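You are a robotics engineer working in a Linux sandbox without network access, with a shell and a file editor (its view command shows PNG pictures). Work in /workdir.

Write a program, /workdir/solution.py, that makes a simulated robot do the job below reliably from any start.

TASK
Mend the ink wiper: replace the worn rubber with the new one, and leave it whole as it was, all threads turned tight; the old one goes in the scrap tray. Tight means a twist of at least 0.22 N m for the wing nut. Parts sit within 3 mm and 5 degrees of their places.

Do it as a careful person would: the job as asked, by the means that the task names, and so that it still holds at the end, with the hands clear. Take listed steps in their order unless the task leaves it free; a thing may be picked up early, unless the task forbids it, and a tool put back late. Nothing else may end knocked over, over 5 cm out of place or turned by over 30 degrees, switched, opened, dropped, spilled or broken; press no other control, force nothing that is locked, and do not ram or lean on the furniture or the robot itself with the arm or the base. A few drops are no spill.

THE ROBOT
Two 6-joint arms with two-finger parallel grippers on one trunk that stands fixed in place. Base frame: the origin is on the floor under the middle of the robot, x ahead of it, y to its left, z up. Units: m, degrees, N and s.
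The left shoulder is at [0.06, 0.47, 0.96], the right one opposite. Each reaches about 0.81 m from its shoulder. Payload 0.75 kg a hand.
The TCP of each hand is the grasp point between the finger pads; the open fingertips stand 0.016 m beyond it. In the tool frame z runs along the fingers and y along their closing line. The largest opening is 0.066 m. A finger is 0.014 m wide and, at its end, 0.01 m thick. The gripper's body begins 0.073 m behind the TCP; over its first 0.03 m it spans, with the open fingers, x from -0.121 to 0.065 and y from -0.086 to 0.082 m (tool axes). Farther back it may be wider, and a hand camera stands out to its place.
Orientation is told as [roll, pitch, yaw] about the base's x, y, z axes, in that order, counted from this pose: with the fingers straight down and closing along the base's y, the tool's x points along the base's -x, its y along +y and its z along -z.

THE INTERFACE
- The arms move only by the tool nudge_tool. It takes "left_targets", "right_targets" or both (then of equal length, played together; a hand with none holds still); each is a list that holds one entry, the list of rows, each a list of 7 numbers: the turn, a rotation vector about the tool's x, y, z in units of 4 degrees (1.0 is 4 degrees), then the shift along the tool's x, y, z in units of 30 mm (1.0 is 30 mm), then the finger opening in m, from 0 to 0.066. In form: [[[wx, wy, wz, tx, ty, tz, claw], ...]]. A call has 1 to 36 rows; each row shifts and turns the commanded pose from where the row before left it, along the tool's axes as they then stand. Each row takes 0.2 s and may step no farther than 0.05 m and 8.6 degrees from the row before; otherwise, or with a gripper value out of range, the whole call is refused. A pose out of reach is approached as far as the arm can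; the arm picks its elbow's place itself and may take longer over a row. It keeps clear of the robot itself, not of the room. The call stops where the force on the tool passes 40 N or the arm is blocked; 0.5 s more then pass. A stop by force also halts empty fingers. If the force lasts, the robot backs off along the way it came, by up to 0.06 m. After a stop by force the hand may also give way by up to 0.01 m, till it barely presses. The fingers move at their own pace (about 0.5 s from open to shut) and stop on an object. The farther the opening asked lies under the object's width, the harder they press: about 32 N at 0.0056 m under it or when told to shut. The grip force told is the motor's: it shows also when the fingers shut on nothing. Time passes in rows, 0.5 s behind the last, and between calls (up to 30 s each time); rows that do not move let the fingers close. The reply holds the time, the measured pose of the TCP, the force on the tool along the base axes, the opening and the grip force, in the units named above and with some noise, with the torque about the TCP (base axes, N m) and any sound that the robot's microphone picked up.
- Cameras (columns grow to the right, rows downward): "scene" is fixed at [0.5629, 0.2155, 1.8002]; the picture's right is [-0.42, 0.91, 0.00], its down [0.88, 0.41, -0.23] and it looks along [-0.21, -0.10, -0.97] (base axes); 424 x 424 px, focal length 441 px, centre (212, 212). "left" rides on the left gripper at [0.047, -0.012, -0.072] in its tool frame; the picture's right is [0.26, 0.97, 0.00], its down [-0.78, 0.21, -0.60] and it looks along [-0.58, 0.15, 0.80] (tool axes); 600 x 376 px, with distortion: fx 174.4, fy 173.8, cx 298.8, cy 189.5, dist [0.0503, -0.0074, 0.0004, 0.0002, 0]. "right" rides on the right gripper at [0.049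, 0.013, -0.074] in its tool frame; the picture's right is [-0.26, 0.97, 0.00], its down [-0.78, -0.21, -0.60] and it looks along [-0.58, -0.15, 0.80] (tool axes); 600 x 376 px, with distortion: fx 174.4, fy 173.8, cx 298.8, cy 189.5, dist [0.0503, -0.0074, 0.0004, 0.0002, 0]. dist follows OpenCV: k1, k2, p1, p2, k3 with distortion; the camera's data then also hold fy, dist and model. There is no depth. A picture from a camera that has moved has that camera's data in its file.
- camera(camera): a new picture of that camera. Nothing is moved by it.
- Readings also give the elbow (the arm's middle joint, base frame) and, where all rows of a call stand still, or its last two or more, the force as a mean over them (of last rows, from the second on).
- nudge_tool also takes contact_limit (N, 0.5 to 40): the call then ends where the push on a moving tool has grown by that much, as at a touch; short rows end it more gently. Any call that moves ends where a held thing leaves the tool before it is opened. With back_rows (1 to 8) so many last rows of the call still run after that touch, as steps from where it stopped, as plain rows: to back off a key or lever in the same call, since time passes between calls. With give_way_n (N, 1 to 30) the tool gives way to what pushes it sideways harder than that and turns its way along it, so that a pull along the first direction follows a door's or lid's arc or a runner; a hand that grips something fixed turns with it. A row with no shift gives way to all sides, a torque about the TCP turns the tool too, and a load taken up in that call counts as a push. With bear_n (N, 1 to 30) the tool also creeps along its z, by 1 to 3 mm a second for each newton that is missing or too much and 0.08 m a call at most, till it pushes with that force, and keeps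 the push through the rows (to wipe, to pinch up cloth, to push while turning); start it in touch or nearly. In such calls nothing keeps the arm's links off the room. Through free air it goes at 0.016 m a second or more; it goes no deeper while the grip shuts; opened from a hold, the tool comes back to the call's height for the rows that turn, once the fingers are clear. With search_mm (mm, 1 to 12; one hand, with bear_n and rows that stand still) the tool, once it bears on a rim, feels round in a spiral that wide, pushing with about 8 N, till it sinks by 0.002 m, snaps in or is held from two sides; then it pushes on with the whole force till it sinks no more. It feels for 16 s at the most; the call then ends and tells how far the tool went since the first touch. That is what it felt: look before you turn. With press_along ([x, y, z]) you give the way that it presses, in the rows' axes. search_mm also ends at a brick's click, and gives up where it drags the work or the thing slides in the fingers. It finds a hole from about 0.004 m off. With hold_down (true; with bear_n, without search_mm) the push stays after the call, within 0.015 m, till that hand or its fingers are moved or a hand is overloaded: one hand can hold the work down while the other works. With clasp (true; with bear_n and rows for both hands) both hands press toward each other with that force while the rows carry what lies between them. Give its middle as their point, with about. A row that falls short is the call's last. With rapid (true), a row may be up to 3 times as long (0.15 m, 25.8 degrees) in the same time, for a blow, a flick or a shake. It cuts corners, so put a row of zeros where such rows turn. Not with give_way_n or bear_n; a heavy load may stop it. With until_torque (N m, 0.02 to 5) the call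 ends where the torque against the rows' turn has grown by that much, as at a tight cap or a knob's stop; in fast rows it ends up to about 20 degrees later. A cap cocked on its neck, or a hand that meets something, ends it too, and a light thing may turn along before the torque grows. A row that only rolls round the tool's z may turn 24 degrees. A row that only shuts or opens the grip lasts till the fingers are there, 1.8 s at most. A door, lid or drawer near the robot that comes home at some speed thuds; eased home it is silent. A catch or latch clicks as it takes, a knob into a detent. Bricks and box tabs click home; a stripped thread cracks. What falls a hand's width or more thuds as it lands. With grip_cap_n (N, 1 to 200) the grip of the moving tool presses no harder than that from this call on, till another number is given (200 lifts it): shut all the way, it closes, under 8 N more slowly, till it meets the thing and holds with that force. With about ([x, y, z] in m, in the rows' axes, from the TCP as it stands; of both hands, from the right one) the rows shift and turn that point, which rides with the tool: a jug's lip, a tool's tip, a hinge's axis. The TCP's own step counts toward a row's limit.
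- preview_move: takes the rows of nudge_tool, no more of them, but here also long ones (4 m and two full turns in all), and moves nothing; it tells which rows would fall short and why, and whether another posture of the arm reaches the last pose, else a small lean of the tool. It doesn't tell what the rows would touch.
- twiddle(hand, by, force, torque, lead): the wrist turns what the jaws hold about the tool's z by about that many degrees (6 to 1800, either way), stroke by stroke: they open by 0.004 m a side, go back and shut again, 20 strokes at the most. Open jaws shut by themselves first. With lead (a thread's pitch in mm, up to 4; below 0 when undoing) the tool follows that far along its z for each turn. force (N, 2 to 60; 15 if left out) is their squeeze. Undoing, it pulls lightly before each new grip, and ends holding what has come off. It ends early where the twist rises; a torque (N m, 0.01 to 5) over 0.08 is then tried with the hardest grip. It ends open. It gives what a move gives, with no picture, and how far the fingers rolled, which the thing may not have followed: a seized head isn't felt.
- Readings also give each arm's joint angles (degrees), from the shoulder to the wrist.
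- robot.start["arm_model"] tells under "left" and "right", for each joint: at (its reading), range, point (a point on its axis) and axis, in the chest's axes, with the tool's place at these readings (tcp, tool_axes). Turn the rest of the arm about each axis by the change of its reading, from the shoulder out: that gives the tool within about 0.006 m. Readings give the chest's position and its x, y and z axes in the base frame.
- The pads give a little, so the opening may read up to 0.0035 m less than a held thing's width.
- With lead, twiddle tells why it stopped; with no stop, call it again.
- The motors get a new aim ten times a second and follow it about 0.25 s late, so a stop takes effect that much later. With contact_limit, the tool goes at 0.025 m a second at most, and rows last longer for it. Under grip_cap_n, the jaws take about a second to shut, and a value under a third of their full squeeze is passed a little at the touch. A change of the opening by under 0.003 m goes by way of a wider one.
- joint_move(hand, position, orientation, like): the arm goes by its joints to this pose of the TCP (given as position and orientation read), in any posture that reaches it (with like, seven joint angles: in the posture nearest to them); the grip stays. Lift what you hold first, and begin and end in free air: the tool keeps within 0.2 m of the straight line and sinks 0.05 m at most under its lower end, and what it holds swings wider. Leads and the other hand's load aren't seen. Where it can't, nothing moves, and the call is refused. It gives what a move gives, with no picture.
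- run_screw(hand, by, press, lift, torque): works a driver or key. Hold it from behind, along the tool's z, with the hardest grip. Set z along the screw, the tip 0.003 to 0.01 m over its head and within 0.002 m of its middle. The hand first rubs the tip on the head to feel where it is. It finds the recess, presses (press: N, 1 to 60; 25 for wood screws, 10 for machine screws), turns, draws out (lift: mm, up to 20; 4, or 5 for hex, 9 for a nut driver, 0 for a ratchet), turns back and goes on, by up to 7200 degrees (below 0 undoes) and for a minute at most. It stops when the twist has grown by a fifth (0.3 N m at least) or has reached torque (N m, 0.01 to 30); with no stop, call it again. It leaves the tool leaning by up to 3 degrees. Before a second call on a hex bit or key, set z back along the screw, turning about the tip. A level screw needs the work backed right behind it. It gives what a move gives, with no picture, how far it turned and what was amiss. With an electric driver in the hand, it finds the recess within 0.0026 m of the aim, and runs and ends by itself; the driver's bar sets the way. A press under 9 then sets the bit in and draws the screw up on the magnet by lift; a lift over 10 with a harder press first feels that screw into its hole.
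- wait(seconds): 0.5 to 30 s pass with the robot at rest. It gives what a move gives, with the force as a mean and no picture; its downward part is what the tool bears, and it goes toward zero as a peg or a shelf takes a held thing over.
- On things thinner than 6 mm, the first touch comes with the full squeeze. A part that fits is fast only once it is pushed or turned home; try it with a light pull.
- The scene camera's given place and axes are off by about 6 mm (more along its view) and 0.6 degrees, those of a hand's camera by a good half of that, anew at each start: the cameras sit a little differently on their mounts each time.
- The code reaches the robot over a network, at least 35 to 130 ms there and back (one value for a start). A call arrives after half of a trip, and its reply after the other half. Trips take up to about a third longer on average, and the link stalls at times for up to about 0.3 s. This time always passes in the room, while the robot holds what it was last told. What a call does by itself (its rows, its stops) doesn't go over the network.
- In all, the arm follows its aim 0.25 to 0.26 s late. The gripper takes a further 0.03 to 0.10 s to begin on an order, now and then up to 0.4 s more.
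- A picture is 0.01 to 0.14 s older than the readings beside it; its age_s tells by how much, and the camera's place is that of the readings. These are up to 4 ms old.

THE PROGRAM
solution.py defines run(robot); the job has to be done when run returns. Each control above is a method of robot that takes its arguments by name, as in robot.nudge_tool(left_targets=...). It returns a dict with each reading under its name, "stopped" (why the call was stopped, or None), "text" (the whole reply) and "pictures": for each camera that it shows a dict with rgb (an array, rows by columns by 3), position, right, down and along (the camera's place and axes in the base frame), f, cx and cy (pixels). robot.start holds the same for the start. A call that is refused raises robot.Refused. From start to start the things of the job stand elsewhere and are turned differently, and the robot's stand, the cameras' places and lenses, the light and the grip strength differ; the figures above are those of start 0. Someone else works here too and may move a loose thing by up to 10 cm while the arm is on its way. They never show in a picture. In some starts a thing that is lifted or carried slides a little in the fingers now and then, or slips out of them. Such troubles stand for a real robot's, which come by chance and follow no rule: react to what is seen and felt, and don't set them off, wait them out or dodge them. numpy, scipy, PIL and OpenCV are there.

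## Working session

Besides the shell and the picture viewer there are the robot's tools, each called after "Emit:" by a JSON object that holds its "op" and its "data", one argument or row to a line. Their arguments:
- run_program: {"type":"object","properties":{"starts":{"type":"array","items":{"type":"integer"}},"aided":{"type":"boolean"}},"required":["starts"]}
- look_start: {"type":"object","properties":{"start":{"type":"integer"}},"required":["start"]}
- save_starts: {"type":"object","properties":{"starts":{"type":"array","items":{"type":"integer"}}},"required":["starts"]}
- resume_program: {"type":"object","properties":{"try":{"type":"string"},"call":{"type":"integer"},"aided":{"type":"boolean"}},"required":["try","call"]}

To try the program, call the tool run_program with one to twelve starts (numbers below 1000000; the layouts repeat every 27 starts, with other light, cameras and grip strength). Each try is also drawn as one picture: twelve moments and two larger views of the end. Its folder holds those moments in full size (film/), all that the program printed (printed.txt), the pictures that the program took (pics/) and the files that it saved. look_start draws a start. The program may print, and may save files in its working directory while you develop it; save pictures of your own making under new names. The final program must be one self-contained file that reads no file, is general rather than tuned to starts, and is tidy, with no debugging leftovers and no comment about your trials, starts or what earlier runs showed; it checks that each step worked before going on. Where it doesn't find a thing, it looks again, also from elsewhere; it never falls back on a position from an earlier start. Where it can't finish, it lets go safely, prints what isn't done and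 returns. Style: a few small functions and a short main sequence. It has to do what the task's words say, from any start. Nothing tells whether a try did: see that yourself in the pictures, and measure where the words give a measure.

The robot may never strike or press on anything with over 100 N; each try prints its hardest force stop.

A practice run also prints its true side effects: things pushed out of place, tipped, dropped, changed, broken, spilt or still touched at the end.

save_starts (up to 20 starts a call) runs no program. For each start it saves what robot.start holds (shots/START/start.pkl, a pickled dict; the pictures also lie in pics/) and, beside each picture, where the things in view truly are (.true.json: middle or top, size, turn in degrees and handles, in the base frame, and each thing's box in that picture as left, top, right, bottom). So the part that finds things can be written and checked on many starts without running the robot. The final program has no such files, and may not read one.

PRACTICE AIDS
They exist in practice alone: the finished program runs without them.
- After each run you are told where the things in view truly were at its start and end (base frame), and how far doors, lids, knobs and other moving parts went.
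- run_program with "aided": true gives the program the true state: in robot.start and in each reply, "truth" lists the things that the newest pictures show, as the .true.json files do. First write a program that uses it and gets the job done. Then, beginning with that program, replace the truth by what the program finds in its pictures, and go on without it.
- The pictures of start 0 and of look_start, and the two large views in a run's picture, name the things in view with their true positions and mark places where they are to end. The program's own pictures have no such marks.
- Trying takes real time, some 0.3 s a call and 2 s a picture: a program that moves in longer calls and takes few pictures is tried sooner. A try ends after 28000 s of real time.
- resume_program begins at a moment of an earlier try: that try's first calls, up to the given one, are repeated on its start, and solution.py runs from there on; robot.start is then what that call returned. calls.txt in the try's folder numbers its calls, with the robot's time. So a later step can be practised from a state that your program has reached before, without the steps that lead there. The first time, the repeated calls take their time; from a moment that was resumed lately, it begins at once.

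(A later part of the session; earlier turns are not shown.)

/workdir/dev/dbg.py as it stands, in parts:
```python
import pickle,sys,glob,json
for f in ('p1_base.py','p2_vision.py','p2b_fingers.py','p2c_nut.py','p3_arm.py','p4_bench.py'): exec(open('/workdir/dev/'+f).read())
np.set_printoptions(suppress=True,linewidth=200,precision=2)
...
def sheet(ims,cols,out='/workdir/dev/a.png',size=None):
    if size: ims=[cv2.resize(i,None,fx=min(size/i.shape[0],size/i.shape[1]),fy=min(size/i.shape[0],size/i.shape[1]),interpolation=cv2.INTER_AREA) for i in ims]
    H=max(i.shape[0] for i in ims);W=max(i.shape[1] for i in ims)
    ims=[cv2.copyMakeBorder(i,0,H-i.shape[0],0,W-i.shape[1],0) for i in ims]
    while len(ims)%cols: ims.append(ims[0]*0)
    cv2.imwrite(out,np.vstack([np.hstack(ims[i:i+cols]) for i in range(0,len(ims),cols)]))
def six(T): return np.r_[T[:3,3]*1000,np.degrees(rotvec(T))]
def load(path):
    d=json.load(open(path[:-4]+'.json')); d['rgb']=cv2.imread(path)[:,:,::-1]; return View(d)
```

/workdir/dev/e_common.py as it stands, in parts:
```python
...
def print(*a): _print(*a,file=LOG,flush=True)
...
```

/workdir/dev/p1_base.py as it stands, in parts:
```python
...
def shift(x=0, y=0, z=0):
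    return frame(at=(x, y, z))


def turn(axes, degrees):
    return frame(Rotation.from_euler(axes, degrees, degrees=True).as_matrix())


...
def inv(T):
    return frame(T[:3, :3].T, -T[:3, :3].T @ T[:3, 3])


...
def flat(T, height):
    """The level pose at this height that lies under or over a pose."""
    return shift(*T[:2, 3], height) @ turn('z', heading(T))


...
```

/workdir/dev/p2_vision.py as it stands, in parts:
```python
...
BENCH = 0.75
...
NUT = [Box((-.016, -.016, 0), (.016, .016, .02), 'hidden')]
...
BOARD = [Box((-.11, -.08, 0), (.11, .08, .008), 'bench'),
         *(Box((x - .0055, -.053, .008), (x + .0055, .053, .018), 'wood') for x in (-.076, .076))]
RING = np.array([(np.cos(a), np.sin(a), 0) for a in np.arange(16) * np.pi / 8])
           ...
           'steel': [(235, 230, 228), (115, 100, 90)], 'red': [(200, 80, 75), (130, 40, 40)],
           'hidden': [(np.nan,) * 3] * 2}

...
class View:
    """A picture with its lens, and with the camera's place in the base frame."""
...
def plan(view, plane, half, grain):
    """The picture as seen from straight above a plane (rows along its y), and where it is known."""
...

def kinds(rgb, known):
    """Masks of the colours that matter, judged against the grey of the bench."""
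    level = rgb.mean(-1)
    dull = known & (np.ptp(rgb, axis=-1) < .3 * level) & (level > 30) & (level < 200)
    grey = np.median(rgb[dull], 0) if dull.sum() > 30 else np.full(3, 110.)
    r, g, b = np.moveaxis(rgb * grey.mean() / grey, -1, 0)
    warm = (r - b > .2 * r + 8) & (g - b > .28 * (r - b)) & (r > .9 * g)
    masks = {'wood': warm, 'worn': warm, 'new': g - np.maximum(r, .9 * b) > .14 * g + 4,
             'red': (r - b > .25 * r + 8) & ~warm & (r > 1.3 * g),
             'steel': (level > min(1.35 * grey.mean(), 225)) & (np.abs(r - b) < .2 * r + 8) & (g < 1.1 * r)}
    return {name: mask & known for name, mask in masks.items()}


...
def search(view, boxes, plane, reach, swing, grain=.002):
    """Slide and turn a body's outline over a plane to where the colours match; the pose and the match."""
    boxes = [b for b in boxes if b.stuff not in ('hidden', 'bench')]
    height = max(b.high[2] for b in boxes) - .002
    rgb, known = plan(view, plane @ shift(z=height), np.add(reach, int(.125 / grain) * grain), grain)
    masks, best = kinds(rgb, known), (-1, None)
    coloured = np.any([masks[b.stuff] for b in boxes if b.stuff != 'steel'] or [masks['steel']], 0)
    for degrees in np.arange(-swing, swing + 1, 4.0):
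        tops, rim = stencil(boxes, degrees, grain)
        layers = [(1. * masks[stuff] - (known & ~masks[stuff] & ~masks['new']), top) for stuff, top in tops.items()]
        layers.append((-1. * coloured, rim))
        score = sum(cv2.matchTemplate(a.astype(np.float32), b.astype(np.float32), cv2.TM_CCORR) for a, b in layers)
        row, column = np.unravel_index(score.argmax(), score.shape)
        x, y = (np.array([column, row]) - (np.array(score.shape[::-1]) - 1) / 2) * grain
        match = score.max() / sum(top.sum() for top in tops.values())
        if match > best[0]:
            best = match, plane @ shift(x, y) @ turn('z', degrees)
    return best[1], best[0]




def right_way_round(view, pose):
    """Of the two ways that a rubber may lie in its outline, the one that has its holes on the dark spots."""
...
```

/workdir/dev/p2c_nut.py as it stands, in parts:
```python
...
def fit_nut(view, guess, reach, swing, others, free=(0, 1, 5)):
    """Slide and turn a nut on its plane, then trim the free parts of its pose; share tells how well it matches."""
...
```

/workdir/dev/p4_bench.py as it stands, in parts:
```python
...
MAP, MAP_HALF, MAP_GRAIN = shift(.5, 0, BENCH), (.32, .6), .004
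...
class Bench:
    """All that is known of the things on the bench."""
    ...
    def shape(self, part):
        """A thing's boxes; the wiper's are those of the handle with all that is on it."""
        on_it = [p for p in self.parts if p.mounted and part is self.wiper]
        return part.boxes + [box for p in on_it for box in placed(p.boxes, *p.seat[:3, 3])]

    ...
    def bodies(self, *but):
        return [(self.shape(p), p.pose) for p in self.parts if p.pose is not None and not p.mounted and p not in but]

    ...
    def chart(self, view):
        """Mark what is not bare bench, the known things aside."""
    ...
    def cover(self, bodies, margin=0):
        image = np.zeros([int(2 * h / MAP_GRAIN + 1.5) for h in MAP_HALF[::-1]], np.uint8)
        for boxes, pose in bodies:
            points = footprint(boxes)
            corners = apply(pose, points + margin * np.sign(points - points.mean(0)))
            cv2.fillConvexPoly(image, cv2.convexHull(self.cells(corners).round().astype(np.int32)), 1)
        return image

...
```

Emit:
{"op": "run_program", "data": {
  "starts": [1,8,12,14,20,24],
  "aided": true
}}

```text
start 1: the program ran to its end; ended at 8 s after 5 calls; force stops 0; side effects: none; picture: runs/015_start1/film.png
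truly, at the start (base frame, m): wiper handle middle [0.432, 0.018, 0.767], turned -35.0 degrees; new rubber middle [0.289, 0.233, 0.769], turned -122.0 degrees; clamp bar middle [0.418, -0.002, 0.772], turned -35.0 degrees; wing nut middle [0.373, 0.03, 0.785], turned -35.0 degrees; wing nut middle [0.463, -0.033, 0.785], turned -35.0 degrees; worn rubber middle [0.412, -0.011, 0.764], turned -35.0 degrees; tray top [0.351, -0.257, 0.754], turned -104.0 degrees; scrap tray middle [0.351, -0.257, 0.765], turned -104.0 degrees; spares board middle [0.333, 0.253, 0.759], turned -103.0 degrees; rubber band middle [0.408, -0.431, 0.751], turned -90.0 degrees; cord offcut middle [0.461, -0.432, 0.752]; jar lid middle [0.514, -0.476, 0.813], turned -90.0 degrees; lead connector middle [0.688, -0.289, 0.755], turned 95.0 degrees; plastic sleeve middle [0.748, -0.024, 0.84]; plastic sleeve middle [0.749, -0.024, 0.84]; sleeve block middle [0.75, -0.025, 0.837], turned -88.0 degrees
truly, at the end (base frame, m): wiper handle middle [0.432, 0.018, 0.767], turned -35.0 degrees; new rubber middle [0.289, 0.233, 0.769], turned -122.0 degrees; clamp bar middle [0.418, -0.002, 0.772], turned -35.0 degrees; wing nut middle [0.373, 0.03, 0.785], turned -35.0 degrees; wing nut middle [0.463, -0.033, 0.785], turned -35.0 degrees; worn rubber middle [0.412, -0.011, 0.764], turned -35.0 degrees; tray top [0.351, -0.257, 0.754], turned -104.0 degrees; cardboard sheet middle [0.325, -0.59, 0.752], turned -90.0 degrees; bottle cap middle [0.504, -0.603, 0.89], turned -162.0 degrees; masking tape wad middle [0.382, -0.565, 0.758], turned -115.0 degrees; rubber band middle [0.43, -0.505, 0.754], turned -90.0 degrees; rubber band middle [0.408, -0.431, 0.751], turned -90.0 degrees; rubber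 band middle [0.432, -0.501, 0.752], turned -90.0 degrees; rubber band middle [0.439, -0.5, 0.755], turned -90.0 degrees; cardboard disc middle [0.433, -0.56, 0.751], turned -90.0 degrees; rubber band middle [0.438, -0.499, 0.751], turned -90.0 degrees

start 8: the program ran to its end; ended at 8 s after 5 calls; force stops 0; side effects: none; picture: runs/015_start8/film.png
truly, at the start (base frame, m): wiper handle middle [0.434, -0.041, 0.767], turned -48.0 degrees; new rubber middle [0.369, 0.295, 0.772], turned 89.0 degrees; clamp bar middle [0.417, -0.057, 0.772], turned -48.0 degrees; wing nut middle [0.38, -0.016, 0.785], turned -48.0 degrees; wing nut middle [0.454, -0.098, 0.785], turned -48.0 degrees; worn rubber middle [0.408, -0.065, 0.764], turned -48.0 degrees; tray top [0.338, -0.272, 0.754], turned -93.0 degrees; scrap tray middle [0.338, -0.272, 0.765], turned -93.0 degrees; spares board middle [0.342, 0.217, 0.759], turned -85.0 degrees; rubber band middle [0.409, -0.431, 0.751], turned -90.0 degrees; cord offcut middle [0.461, -0.432, 0.752]; jar lid middle [0.514, -0.476, 0.813], turned -90.0 degrees; pigment jar middle [0.514, -0.476, 0.784], turned -90.0 degrees; rubber band middle [0.439, -0.5, 0.755], turned -90.0 degrees; rubber band middle [0.438, -0.499, 0.751], turned -90.0 degrees; rubber band middle [0.432, -0.501, 0.752], turned -90.0 degrees
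truly, at the end (base frame, m): wiper handle middle [0.434, -0.041, 0.767], turned -48.0 degrees; new rubber middle [0.369, 0.295, 0.772], turned 89.0 degrees; clamp bar middle [0.417, -0.057, 0.772], turned -48.0 degrees; wing nut middle [0.38, -0.016, 0.785], turned -48.0 degrees; wing nut middle [0.454, -0.098, 0.785], turned -48.0 degrees; worn rubber middle [0.408, -0.065, 0.764], turned -48.0 degrees; tray top [0.338, -0.272, 0.754], turned -93.0 degrees; cardboard sheet middle [0.325, -0.59, 0.752], turned -90.0 degrees; bottle cap middle [0.504, -0.603, 0.89], turned -162.0 degrees; masking tape wad middle [0.382, -0.565, 0.758], turned -115.0 degrees; rubber band middle [0.43, -0.505, 0.754], turned -90.0 degrees; rubber band middle [0.432, -0.501, 0.752], turned -90.0 degrees; rubber band middle [0.439, -0.5, 0.755], turned -90.0 degrees; rubber band middle [0.438, -0.499, 0.751], turned -90.0 degrees; cardboard disc middle [0.433, -0.56, 0.751], turned -90.0 degrees; jar lid middle [0.514, -0.476, 0.813], turned -90.0 degrees

start 12: the program ran to its end; ended at 9 s after 5 calls; force stops 0; side effects: none; picture: runs/015_start12/film.png
truly, at the start (base frame, m): wiper handle middle [0.435, -0.047, 0.767], turned -43.0 degrees; new rubber middle [0.288, 0.116, 0.764], turned 91.0 degrees; clamp bar middle [0.42, -0.064, 0.772], turned -43.0 degrees; wing nut middle [0.379, -0.027, 0.785], turned -43.0 degrees; wing nut middle [0.46, -0.101, 0.785], turned -43.0 degrees; worn rubber middle [0.412, -0.073, 0.764], turned -43.0 degrees; tray top [0.416, -0.328, 0.754], turned -81.0 degrees; scrap tray middle [0.416, -0.328, 0.765], turned -81.0 degrees; spares board middle [0.368, 0.217, 0.759], turned -93.0 degrees; rubber band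 middle [0.459, -0.481, 0.751], turned -90.0 degrees; cord offcut middle [0.511, -0.482, 0.752]
truly, at the end (base frame, m): wiper handle middle [0.435, -0.047, 0.767], turned -43.0 degrees; new rubber middle [0.288, 0.116, 0.764], turned 91.0 degrees; clamp bar middle [0.42, -0.064, 0.772], turned -43.0 degrees; wing nut middle [0.379, -0.027, 0.785], turned -43.0 degrees; wing nut middle [0.46, -0.101, 0.785], turned -43.0 degrees; worn rubber middle [0.412, -0.073, 0.764], turned -43.0 degrees; tray top [0.416, -0.328, 0.754], turned -81.0 degrees; cardboard sheet middle [0.375, -0.64, 0.752], turned -90.0 degrees; masking tape wad middle [0.432, -0.615, 0.758], turned -115.0 degrees; rubber band middle [0.48, -0.555, 0.754], turned -90.0 degrees; bottle cap middle [0.554, -0.653, 0.89], turned -162.0 degrees; rubber band middle [0.482, -0.551, 0.752], turned -90.0 degrees; rubber band middle [0.489, -0.55, 0.755], turned -90.0 degrees; rubber band middle [0.488, -0.549, 0.751], turned -90.0 degrees; scrap tray middle [0.416, -0.328, 0.765], turned -81.0 degrees; cardboard disc middle [0.483, -0.61, 0.751], turned -90.0 degrees

start 14: the program ran to its end; ended at 9 s after 5 calls; force stops 0; side effects: none; picture: runs/015_start14/film.png
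truly, at the start (base frame, m): wiper handle middle [0.432, -0.008, 0.767], turned -113.0 degrees; new rubber middle [0.436, 0.32, 0.768], turned -129.0 degrees; clamp bar middle [0.41, 0.001, 0.772], turned -113.0 degrees; wing nut middle [0.431, 0.051, 0.785], turned -113.0 degrees; wing nut middle [0.389, -0.05, 0.785], turned -113.0 degrees; worn rubber middle [0.399, 0.005, 0.764], turned -113.0 degrees; tray top [0.478, -0.192, 0.754], turned -83.0 degrees; scrap tray middle [0.478, -0.192, 0.765], turned -83.0 degrees; rubber band middle [0.508, -0.381, 0.751], turned -90.0 degrees; cord offcut middle [0.561, -0.382, 0.752]; jar lid middle [0.614, -0.426, 0.813], turned -90.0 degrees; rubber band middle [0.539, -0.45, 0.755], turned -90.0 degrees; rubber band middle [0.532, -0.451, 0.752], turned -90.0 degrees; rubber band middle [0.53, -0.455, 0.754], turned -90.0 degrees; rubber band middle [0.538, -0.449, 0.751], turned -90.0 degrees; pigment jar middle [0.614, -0.426, 0.784], turned -90.0 degrees
truly, at the end (base frame, m): wiper handle middle [0.432, -0.008, 0.767], turned -113.0 degrees; new rubber middle [0.436, 0.32, 0.768], turned -129.0 degrees; clamp bar middle [0.41, 0.001, 0.772], turned -113.0 degrees; wing nut middle [0.431, 0.051, 0.785], turned -113.0 degrees; wing nut middle [0.389, -0.05, 0.785], turned -113.0 degrees; worn rubber middle [0.399, 0.005, 0.764], turned -113.0 degrees; tray top [0.478, -0.192, 0.754], turned -83.0 degrees; cardboard sheet middle [0.425, -0.54, 0.752], turned -90.0 degrees; masking tape wad middle [0.482, -0.515, 0.758], turned -115.0 degrees; bottle cap middle [0.604, -0.553, 0.89], turned -162.0 degrees; spares board middle [0.436, 0.301, 0.759], turned -84.0 degrees; cardboard disc middle [0.533, -0.51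, 0.751], turned -90.0 degrees; rubber band middle [0.53, -0.455, 0.754], turned -90.0 degrees; rubber band middle [0.536, -0.563, 0.752], turned -90.0 degrees; rubber band middle [0.532, -0.451, 0.752], turned -90.0 degrees; rubber band middle [0.539, -0.45, 0.755], turned -90.0 degrees

start 20: the program ran to its end; ended at 8 s after 5 calls; force stops 0; side effects: none; picture: runs/015_start20/film.png
truly, at the start (base frame, m): wiper handle middle [0.433, 0.079, 0.767], turned -90.0 degrees; new rubber middle [0.326, 0.322, 0.77], turned -91.0 degrees; clamp bar middle [0.409, 0.079, 0.772], turned -90.0 degrees; wing nut middle [0.409, 0.134, 0.785], turned -90.0 degrees; wing nut middle [0.409, 0.024, 0.785], turned -90.0 degrees; worn rubber middle [0.398, 0.079, 0.764], turned -90.0 degrees; tray top [0.398, -0.176, 0.754], turned -91.0 degrees; scrap tray middle [0.398, -0.176, 0.765], turned -91.0 degrees; spares board middle [0.362, 0.36, 0.759], turned -96.0 degrees; cord offcut middle [0.511, -0.332, 0.752]; jar lid middle [0.564, -0.376, 0.813], turned -90.0 degrees; pigment jar middle [0.564, -0.376, 0.784], turned -90.0 degrees
truly, at the end (base frame, m): wiper handle middle [0.433, 0.079, 0.767], turned -90.0 degrees; new rubber middle [0.326, 0.322, 0.77], turned -91.0 degrees; clamp bar middle [0.409, 0.079, 0.772], turned -90.0 degrees; wing nut middle [0.409, 0.134, 0.785], turned -90.0 degrees; wing nut middle [0.409, 0.024, 0.785], turned -90.0 degrees; worn rubber middle [0.398, 0.079, 0.764], turned -90.0 degrees; tray top [0.398, -0.176, 0.754], turned -91.0 degrees; cardboard sheet middle [0.375, -0.49, 0.752], turned -90.0 degrees; bottle cap middle [0.554, -0.503, 0.89], turned -162.0 degrees; spares board middle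 [0.362, 0.36, 0.759], turned -96.0 degrees; rubber band middle [0.486, -0.513, 0.752], turned -90.0 degrees; masking tape wad middle [0.494, -0.529, 0.759], turned -138.0 degrees; rubber band middle [0.495, -0.517, 0.751], turned -90.0 degrees; ink bottle middle [0.554, -0.503, 0.822], turned -162.0 degrees; cloth scrap middle [0.526, 0.508, 0.751]; rubber band middle [0.459, -0.331, 0.751], turned -90.0 degrees

start 24: the program ran to its end; ended at 8 s after 5 calls; force stops 0; side effects: none; picture: runs/015_start24/film.png
truly, at the start (base frame, m): wiper handle middle [0.483, 0.07, 0.767], turned -87.0 degrees; new rubber middle [0.418, 0.308, 0.768], turned 120.0 degrees; clamp bar middle [0.46, 0.069, 0.772], turned -87.0 degrees; wing nut middle [0.457, 0.124, 0.785], turned -87.0 degrees; wing nut middle [0.462, 0.014, 0.785], turned -87.0 degrees; worn rubber middle [0.448, 0.069, 0.764], turned -87.0 degrees; tray top [0.408, -0.184, 0.754], turned -105.0 degrees; spares board middle [0.387, 0.308, 0.759], turned -105.0 degrees; scrap tray middle [0.408, -0.184, 0.765], turned -105.0 degrees; foam offcut middle [0.635, 0.294, 0.752]; flowered cloth middle [0.643, 0.362, 0.753]; cloth scrap middle [0.526, 0.458, 0.751]; rubber band middle [0.459, -0.381, 0.751], turned -90.0 degrees
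truly, at the end (base frame, m): wiper handle middle [0.483, 0.07, 0.767], turned -87.0 degrees; new rubber middle [0.418, 0.308, 0.768], turned 120.0 degrees; clamp bar middle [0.46, 0.069, 0.772], turned -87.0 degrees; wing nut middle [0.457, 0.124, 0.785], turned -87.0 degrees; wing nut middle [0.462, 0.014, 0.785], turned -87.0 degrees; worn rubber middle [0.448, 0.069, 0.764], turned -87.0 degrees; tray top [0.408, -0.184, 0.754], turned -105.0 degrees; cardboard sheet middle [0.375, -0.54, 0.752], turned -90.0 degrees; masking tape wad middle [0.432, -0.515, 0.758], turned -115.0 degrees; bottle cap middle [0.554, -0.553, 0.89], turned -162.0 degrees; cardboard disc middle [0.483, -0.51, 0.751], turned -90.0 degrees; rubber band middle [0.486, -0.563, 0.752], turned -90.0 degrees; masking tape wad middle [0.494, -0.579, 0.759], turned -138.0 degrees; spares board middle [0.387, 0.308, 0.759], turned -105.0 degrees; rubber band middle [0.459, -0.381, 0.751], turned -90.0 degrees; ink bottle middle [0.554, -0.553, 0.822], turned -162.0 degrees
```

```bash
cd /workdir/dev; cat >> p4_bench.py <<'E'

    def seek(self, view, part, reach, swing, grain=.002):
        """Where a part shows best in a picture, near its last known pose if it has one; and how well."""
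        plane = shift(.45, 0, BENCH) if part.pose is None else flat(part.pose, BENCH)
        if part.boxes is NUT:
            return fit_nut(view, plane, np.max(reach), min(swing, 90), self.bodies(part))[:2]
        if part is self.new:
            plane = plane @ shift(z=.012 if part.pose is None else part.pose[2, 3] - BENCH)
        pose, match = search(view, self.shape(part), plane, reach, swing, grain)
        return right_way_round(view, pose) if part is self.new else pose, match

    def update(self, view):
        """Bring the loose things' poses up to date from a picture of the whole bench; give those not seen."""
        unseen = []
        for part in (p for p in self.parts if not p.mounted):
            stages = [((.24, .5), 180, .004)] if part.pose is None else [(.016, 4, .002), (.15, 180, .004)]
            found = [self.seek(view, part, *stages[0])]
            if found[0][1] < .6 and part.pose is not None:
                found.append(self.seek(view, part, *stages[1]))
            if found[-1][1] < (.15 if part is self.board else .45) or found[-1][1] < found[0][1] + .2 * (len(found) - 1):
                unseen += [part] * (found[0][1] < .3)
            elif part.pose is None or len(found) > 1:
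                part.pose = found[-1][0]
                part.pose = self.seek(view, part, .008, 4)[0]
        return unseen
E
cat > an20.py <<'E'
exec(open('dbg.py').read())
import time
LAY=pickle.load(open('lay.pkl','rb')); ims=[]
def tpose(t,dy=0,dz=0,a=0): return shift(*t['centre'][:2],BENCH)@turn('z',t['yaw']+a)@shift(y=dy)
for s in range(27):
    f=glob.glob(f'../runs/015_start{s}/survey.pkl')
    v=View(pickle.load(open(f[0],'rb'))[0]['pictures']['scene']) if f else View(pickle.load(open(f'../shots/{s}/start.pkl','rb'))['pictures']['scene'])
    b=Bench(); t=time.time(); M={}
    for p in b.parts[:4]: M[p.name]=b.seek(v,p,(.24,.5),180,.004)[1]
    un=b.update(v); L=LAY[s]; out=[]
    for p,k,kw in ((b.wiper,'clamp bar',{}),(b.tray,'scrap tray',dict(a=90)),(b.new,'new rubber',dict(dy=.0115)),(b.board,'spares board',{})):
        if p.pose is None or k not in L: out.append(f'{M[p.name]:.2f} none'); continue
        e=six(inv(tpose(L[k],**kw))@p.pose) if p is not b.new else six(inv(tpose(L[k],**kw))@flat(p.pose,BENCH))
        if p in (b.tray,b.board): e[5]=(e[5]+90)%180-90
        out.append(f'{M[p.name]:.2f} {e[0]:4.0f}{e[1]:4.0f}{e[5]:5.0f}')
    print(s,'A' if f else ' ',' | '.join(out),round(time.time()-t,1))
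    if f:
        b.chart(v); rgb,_=plan(v,MAP,MAP_HALF,MAP_GRAIN); im=np.clip(rgb[:,:,::-1],0,255).astype(np.uint8).copy()
        im[b.clutter]=im[b.clutter]//2+np.array([120,0,0],np.uint8); cv2.drawContours(im,cv2.findContours(b.cover(b.bodies()),1,1)[0],-1,(0,255,255))
        x=int((b.edge-.18)/.004); cv2.line(im,(x,0),(x,300),(0,255,0)); ims.append(cv2.resize(im[::-1],None,fx=1.6,fy=1.6))
sheet(ims,6)
E
python an20.py
```

```text
Traceback (most recent call last):
  File "/workdir/dev/an20.py", line 10, in <module>
    un=b.update(v); L=LAY[s]; out=[]
  File "<string>", line 158, in update
TypeError: can't multiply sequence by non-int of type 'numpy.bool'
```

View /workdir/dev/a.png

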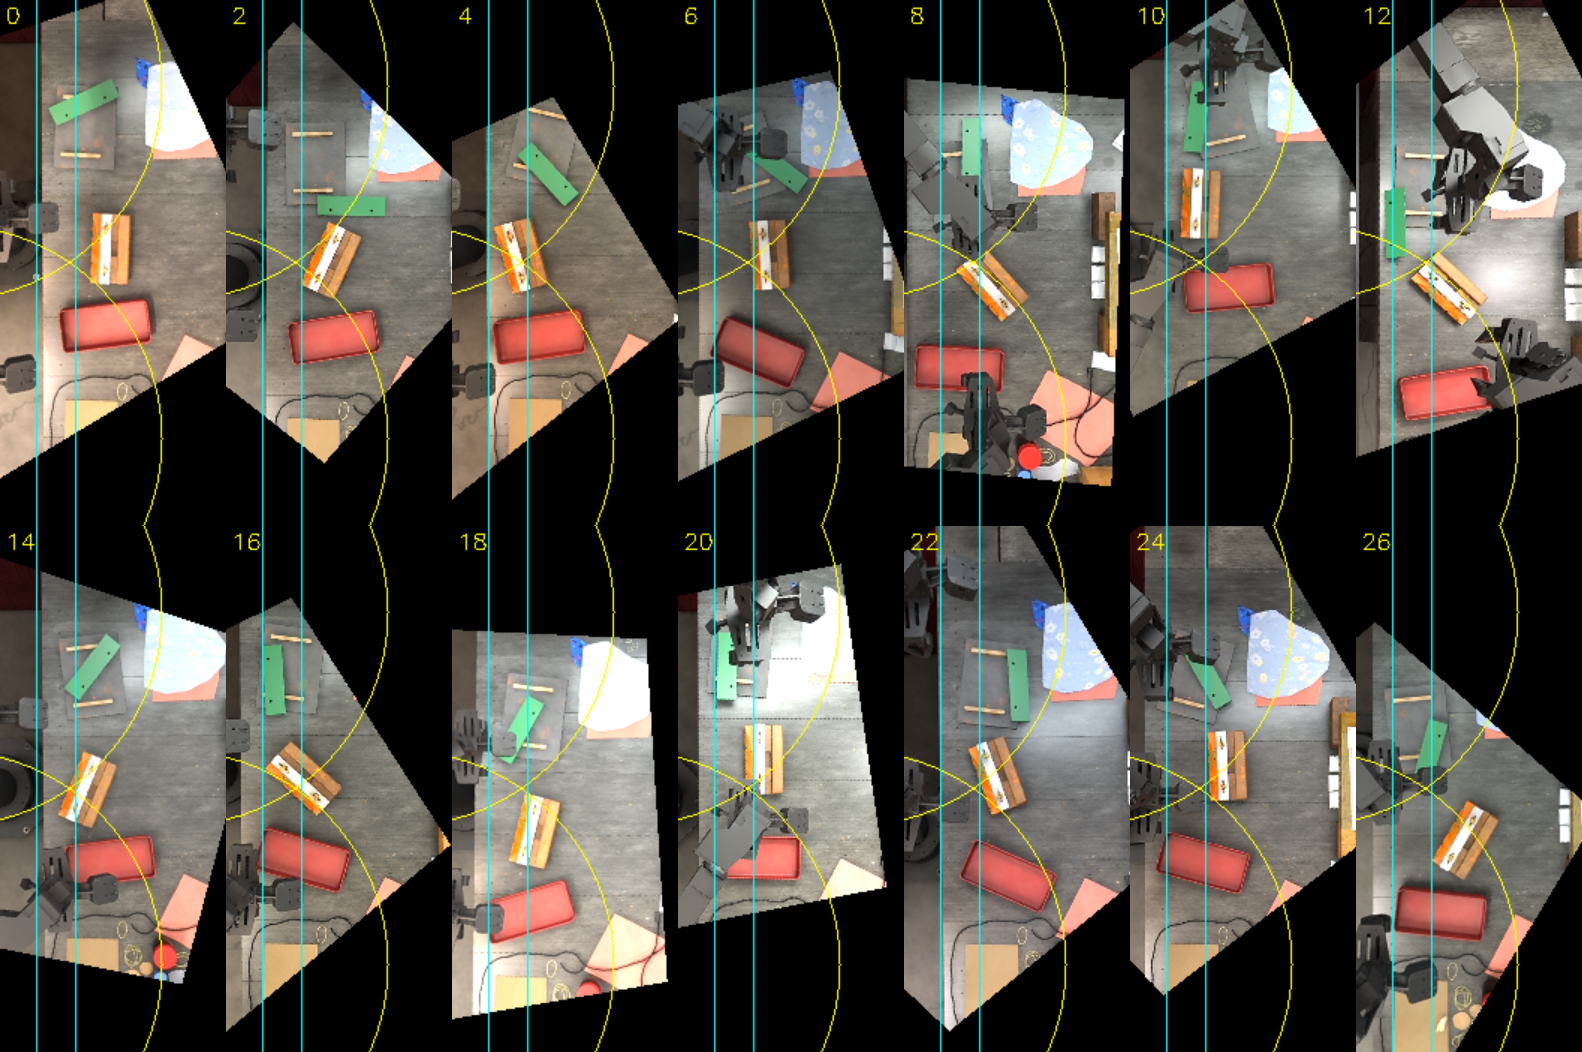

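```bash
cd /workdir/dev; python - <<'E'
s=open('p4_bench.py').read()
s=s[:s.index("    def update(self, view):")]+'''    def update(self, view):
        """Bring the loose things' poses up to date from a picture of the whole bench."""
        for part in (p for p in self.parts if not p.mounted):
            still = 0 if part.pose is None else self.seek(view, part, .016, 4)[1]
            if still < .6:
                pose, match = self.seek(view, part, (.24, .5) if part.pose is None else .15, 180, .004)
                if match > max(still + .2, .15 if part is self.board else .4):
                    part.pose = pose
                    part.pose = self.seek(view, part, .008, 4)[0]
'''
open('p4_bench.py','w').write(s)
E
python an20.py
```

```text
0   0.82    7  13    0 | 0.89   13  -8    1 | 0.85   -6   9    0 | 0.10 none 3.6
1 A 0.76   -1   2    3 | 0.93    3   4    2 | 0.90    1  -1   -2 | 0.03 none 3.7
2   0.81   10  11   -2 | 0.94    3 -13   -1 | 0.95   -6  17    1 | 0.39   18  -2    1 3.6
3   0.81  -17  -4   -1 | 0.95   -4  18   -1 | 0.23 none | 0.05 none 3.7
4   0.75    3  -9   -1 | 0.91   -8  -5    0 | 0.89   -4 -12   -0 | 0.22   10 -16    0 4.1
5   0.77   -2  -1    0 | 0.92   -1  -0    1 | 0.93    0   3    1 | 0.06 none 4.1
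6   0.79    3   3   -2 | 0.92    5   1   -1 | 0.48  -13   5    1 | 0.06 none 4.1
7   0.82    1   3   -1 | 0.93    2  -2   -1 | 0.91    0  -1   -2 | 0.24    2  -4   -1 4.0
8 A 0.82    3   2   -0 | 0.91    4   2   -1 | 0.92   -2  -6   -1 | -0.00 none 3.6
9   0.81   -8 -10    2 | 0.78    5  15    2 | 0.88    4 -20    2 | 0.43  -20  -6    3 3.6
10   0.75   11  -8    1 | 0.89  -10  -8   -2 | 0.67  -14   9    1 | 0.10 none 3.6
11   0.80   -0  -3    2 | 0.94    1   5   -1 | 0.98    4  -2   -1 | -0.03 none 3.7
12 A 0.73   15  -3   -1 | 0.91    8 -13   -1 | 0.89  -15 -10    1 | 0.00 none 3.5
13   0.79    4  -7    1 | 0.91   -3  -5   -1 | 0.93   -5  -7   -0 | 0.20    7 -14    1 3.5
14 A 0.87   -6  11    1 | 0.93   14   5    1 | 0.93   -7   7    1 | 0.00 none 3.2
15   0.82   -2  -8   -2 | 0.86   -8   6    1 | 0.81    2  -7   -3 | 0.00 none 3.4
16   0.78   -7  -4   -1 | 0.89   -2   3    0 | 0.86    8  11   -2 | 0.15 none 3.4
17   0.82   12  -9    1 | 0.89  -10 -16   -1 | 0.90   11  16    0 | 0.00 none 3.6
18   0.81   -5   8   -1 | 0.67   11   2   -1 | 0.44  -10  11    1 | 0.00 none 3.6
19   0.77   12 -17   -2 | 0.83  -20   6    1 | 0.89   21   3   -2 | 0.02 none 3.6
20 A 0.83    5   3    2 | 0.91    4  -4    1 | 0.93    1   4   -1 | 0.00 none 3.6
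21   0.83  -14  -4    0 | 0.93    5  18   -1 | 0.91  -13 -11    1 | 0.09 none 3.3
22   0.77    7  -5   -1 | 0.94    6  -7    1 | 0.89    3   7    0 | 0.66    6 -16    2 3.4
23   0.76   -2   7   -2 | 0.92    2   4    0 | 0.87  -12   7   -2 | 0.55  -12  -6   -3 3.5
24 A 0.82   12 -13   -1 | 0.94   -9 -14   -1 | 0.90   -1  17    0 | 0.13 none 2.8
25   0.67   -7   6   -1 | 0.85    5   5    0 | 0.87    7 -13    1 | 0.05 none 3.0
26   0.82    1  -3    0 | 0.88   -2  -2   -1 | 0.40  -13 -29  177 | 0.09 none 3.1
```

```bash
cd /workdir/dev; cat > an21.py <<'E'
exec(open('dbg.py').read())
LAY=pickle.load(open('lay.pkl','rb')); ims=[]
LAY[14]['spares board']=dict(centre=[.436,.301,.759],yaw=-84); pickle.dump(LAY,open('lay.pkl','wb'))
def scene(s):
    f=glob.glob(f'../runs/015_start{s}/survey.pkl')
    return View(pickle.load(open(f[0],'rb'))[0]['pictures']['scene']) if f else View(pickle.load(open(f'../shots/{s}/start.pkl','rb'))['pictures']['scene'])
for s in (1,8,12,14,20,24,0,5,11,15,16,17,18,19,21,25):
    v=scene(s); t=LAY[s]['spares board']
    rgb,_=plan(v,shift(*t['centre'][:2],.766)@turn('z',t['yaw']),(.15,.11),.0015); im=np.clip(rgb[:,:,::-1],0,255).astype(np.uint8).copy()
    cv2.putText(im,str(s),(3,15),0,.5,(0,255,255)); ims.append(im)
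sheet(ims,6)
E
python an21.py
```

```text
(no output)
```

View /workdir/dev/a.png

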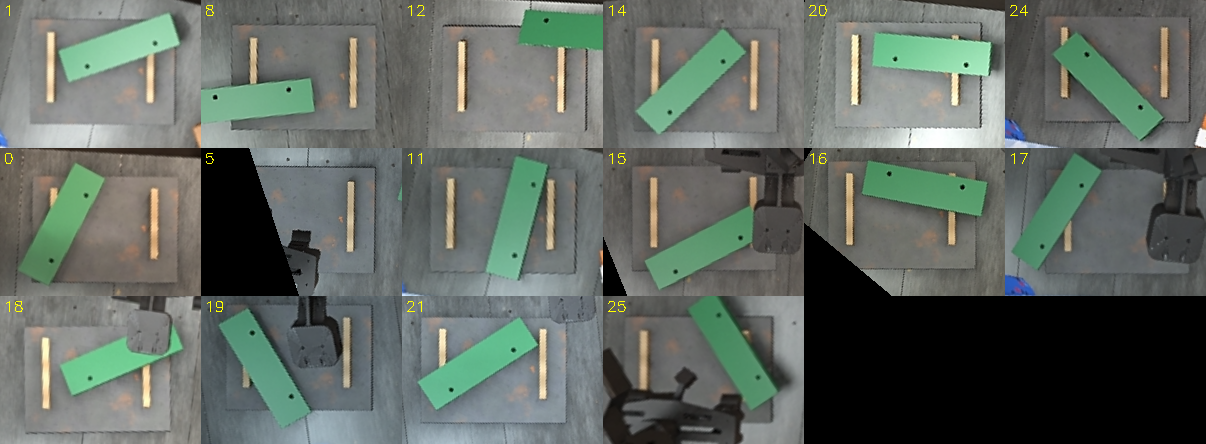

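```bash
cd /workdir/dev; python - <<'E'
s=open('p2_vision.py').read()
s=s.replace("(x + .0055, .053, .018), 'wood')","(x + .0055, .053, .018), 'ridge')")
s=s.replace("           'hidden': [(np.nan,) * 3] * 2}","           'ridge': [(240, 200, 150), (140, 100, 60)], 'hidden': [(np.nan,) * 3] * 2}")
s=s.replace("def kinds(rgb, known):","def kinds(rgb, known, grain):").replace("kinds(rgb, known), (-1","kinds(rgb, known, grain), (-1")
s=s.replace("""    masks = {'wood': warm,""","""    ground = cv2.morphologyEx(r, cv2.MORPH_OPEN, np.ones((int(.011 / grain) * 2 + 1,) * 2))
    masks = {'ridge': (r > 1.2 * ground + 8) & (r > 1.05 * b) & (g > .72 * r) & (g < 1.05 * r),
             'wood': warm,""")
open('p2_vision.py','w').write(s)
E
python an20.py | awk -F'|' '{print $1 "|" $4}' | paste - -
```

```text
0   0.82    7  13    0 | 0.41    4   1    1 2.7	1 A 0.76   -1   2    3 | 0.53   -1  -5    3 3.5
2   0.81   10  11   -2 | 0.41   16  -0    1 3.3	3   0.81  -17  -4   -1 | 0.47  -17 -18    1 2.7
4   0.75    3  -9   -1 | 0.47    8 -17    0 2.8	5   0.77   -2  -1    0 | 0.36   -4  -9    1 3.3
6   0.79    3   3   -2 | 0.06 none 3.5	7   0.82    1   3   -1 | 0.45    3  -0    3 3.8
8 A 0.82    3   2   -0 | 0.49    3  -2    1 3.9	9   0.81   -8 -10    2 | 0.61  -22 -10   -1 3.9
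10   0.75   11  -8    1 | 0.08 none 4.1	11   0.80   -0  -3    2 | 0.68   -4 -11    0 3.8
12 A 0.73   15  -3   -1 | 0.53   13   5    1 4.3	13   0.79    4  -7    1 | 0.71    7 -14    1 4.9
14 A 0.87   -6  11    1 | 0.45    1   2    0 4.3	15   0.82   -2  -8   -2 | 0.37 -151 -12   -2 4.7
16   0.78   -7  -4   -1 | 0.46   -5 -19    1 4.4	17   0.82   12  -9    1 | 0.13 none 4.3
18   0.81   -5   8   -1 | 0.43   -7   5   -0 5.2	19   0.77   12 -17   -2 | 0.35   -8 -24   -2 4.2
20 A 0.83    5   3    2 | 0.32    1  -6   -0 4.4	21   0.83  -14  -4    0 | 0.43  -16  -7   -1 4.2
22   0.77    7  -5   -1 | 0.72    3 -17    2 4.2	23   0.76   -2   7   -2 | 0.55  -15  -3    1 4.5
24 A 0.82   12 -13   -1 | 0.54   13 -16    1 4.9	25   0.67   -7   6   -1 | 0.30  -13  -9    1 4.0
26   0.82    1  -3    0 | 0.64   -4 -12    1 4.6	
```

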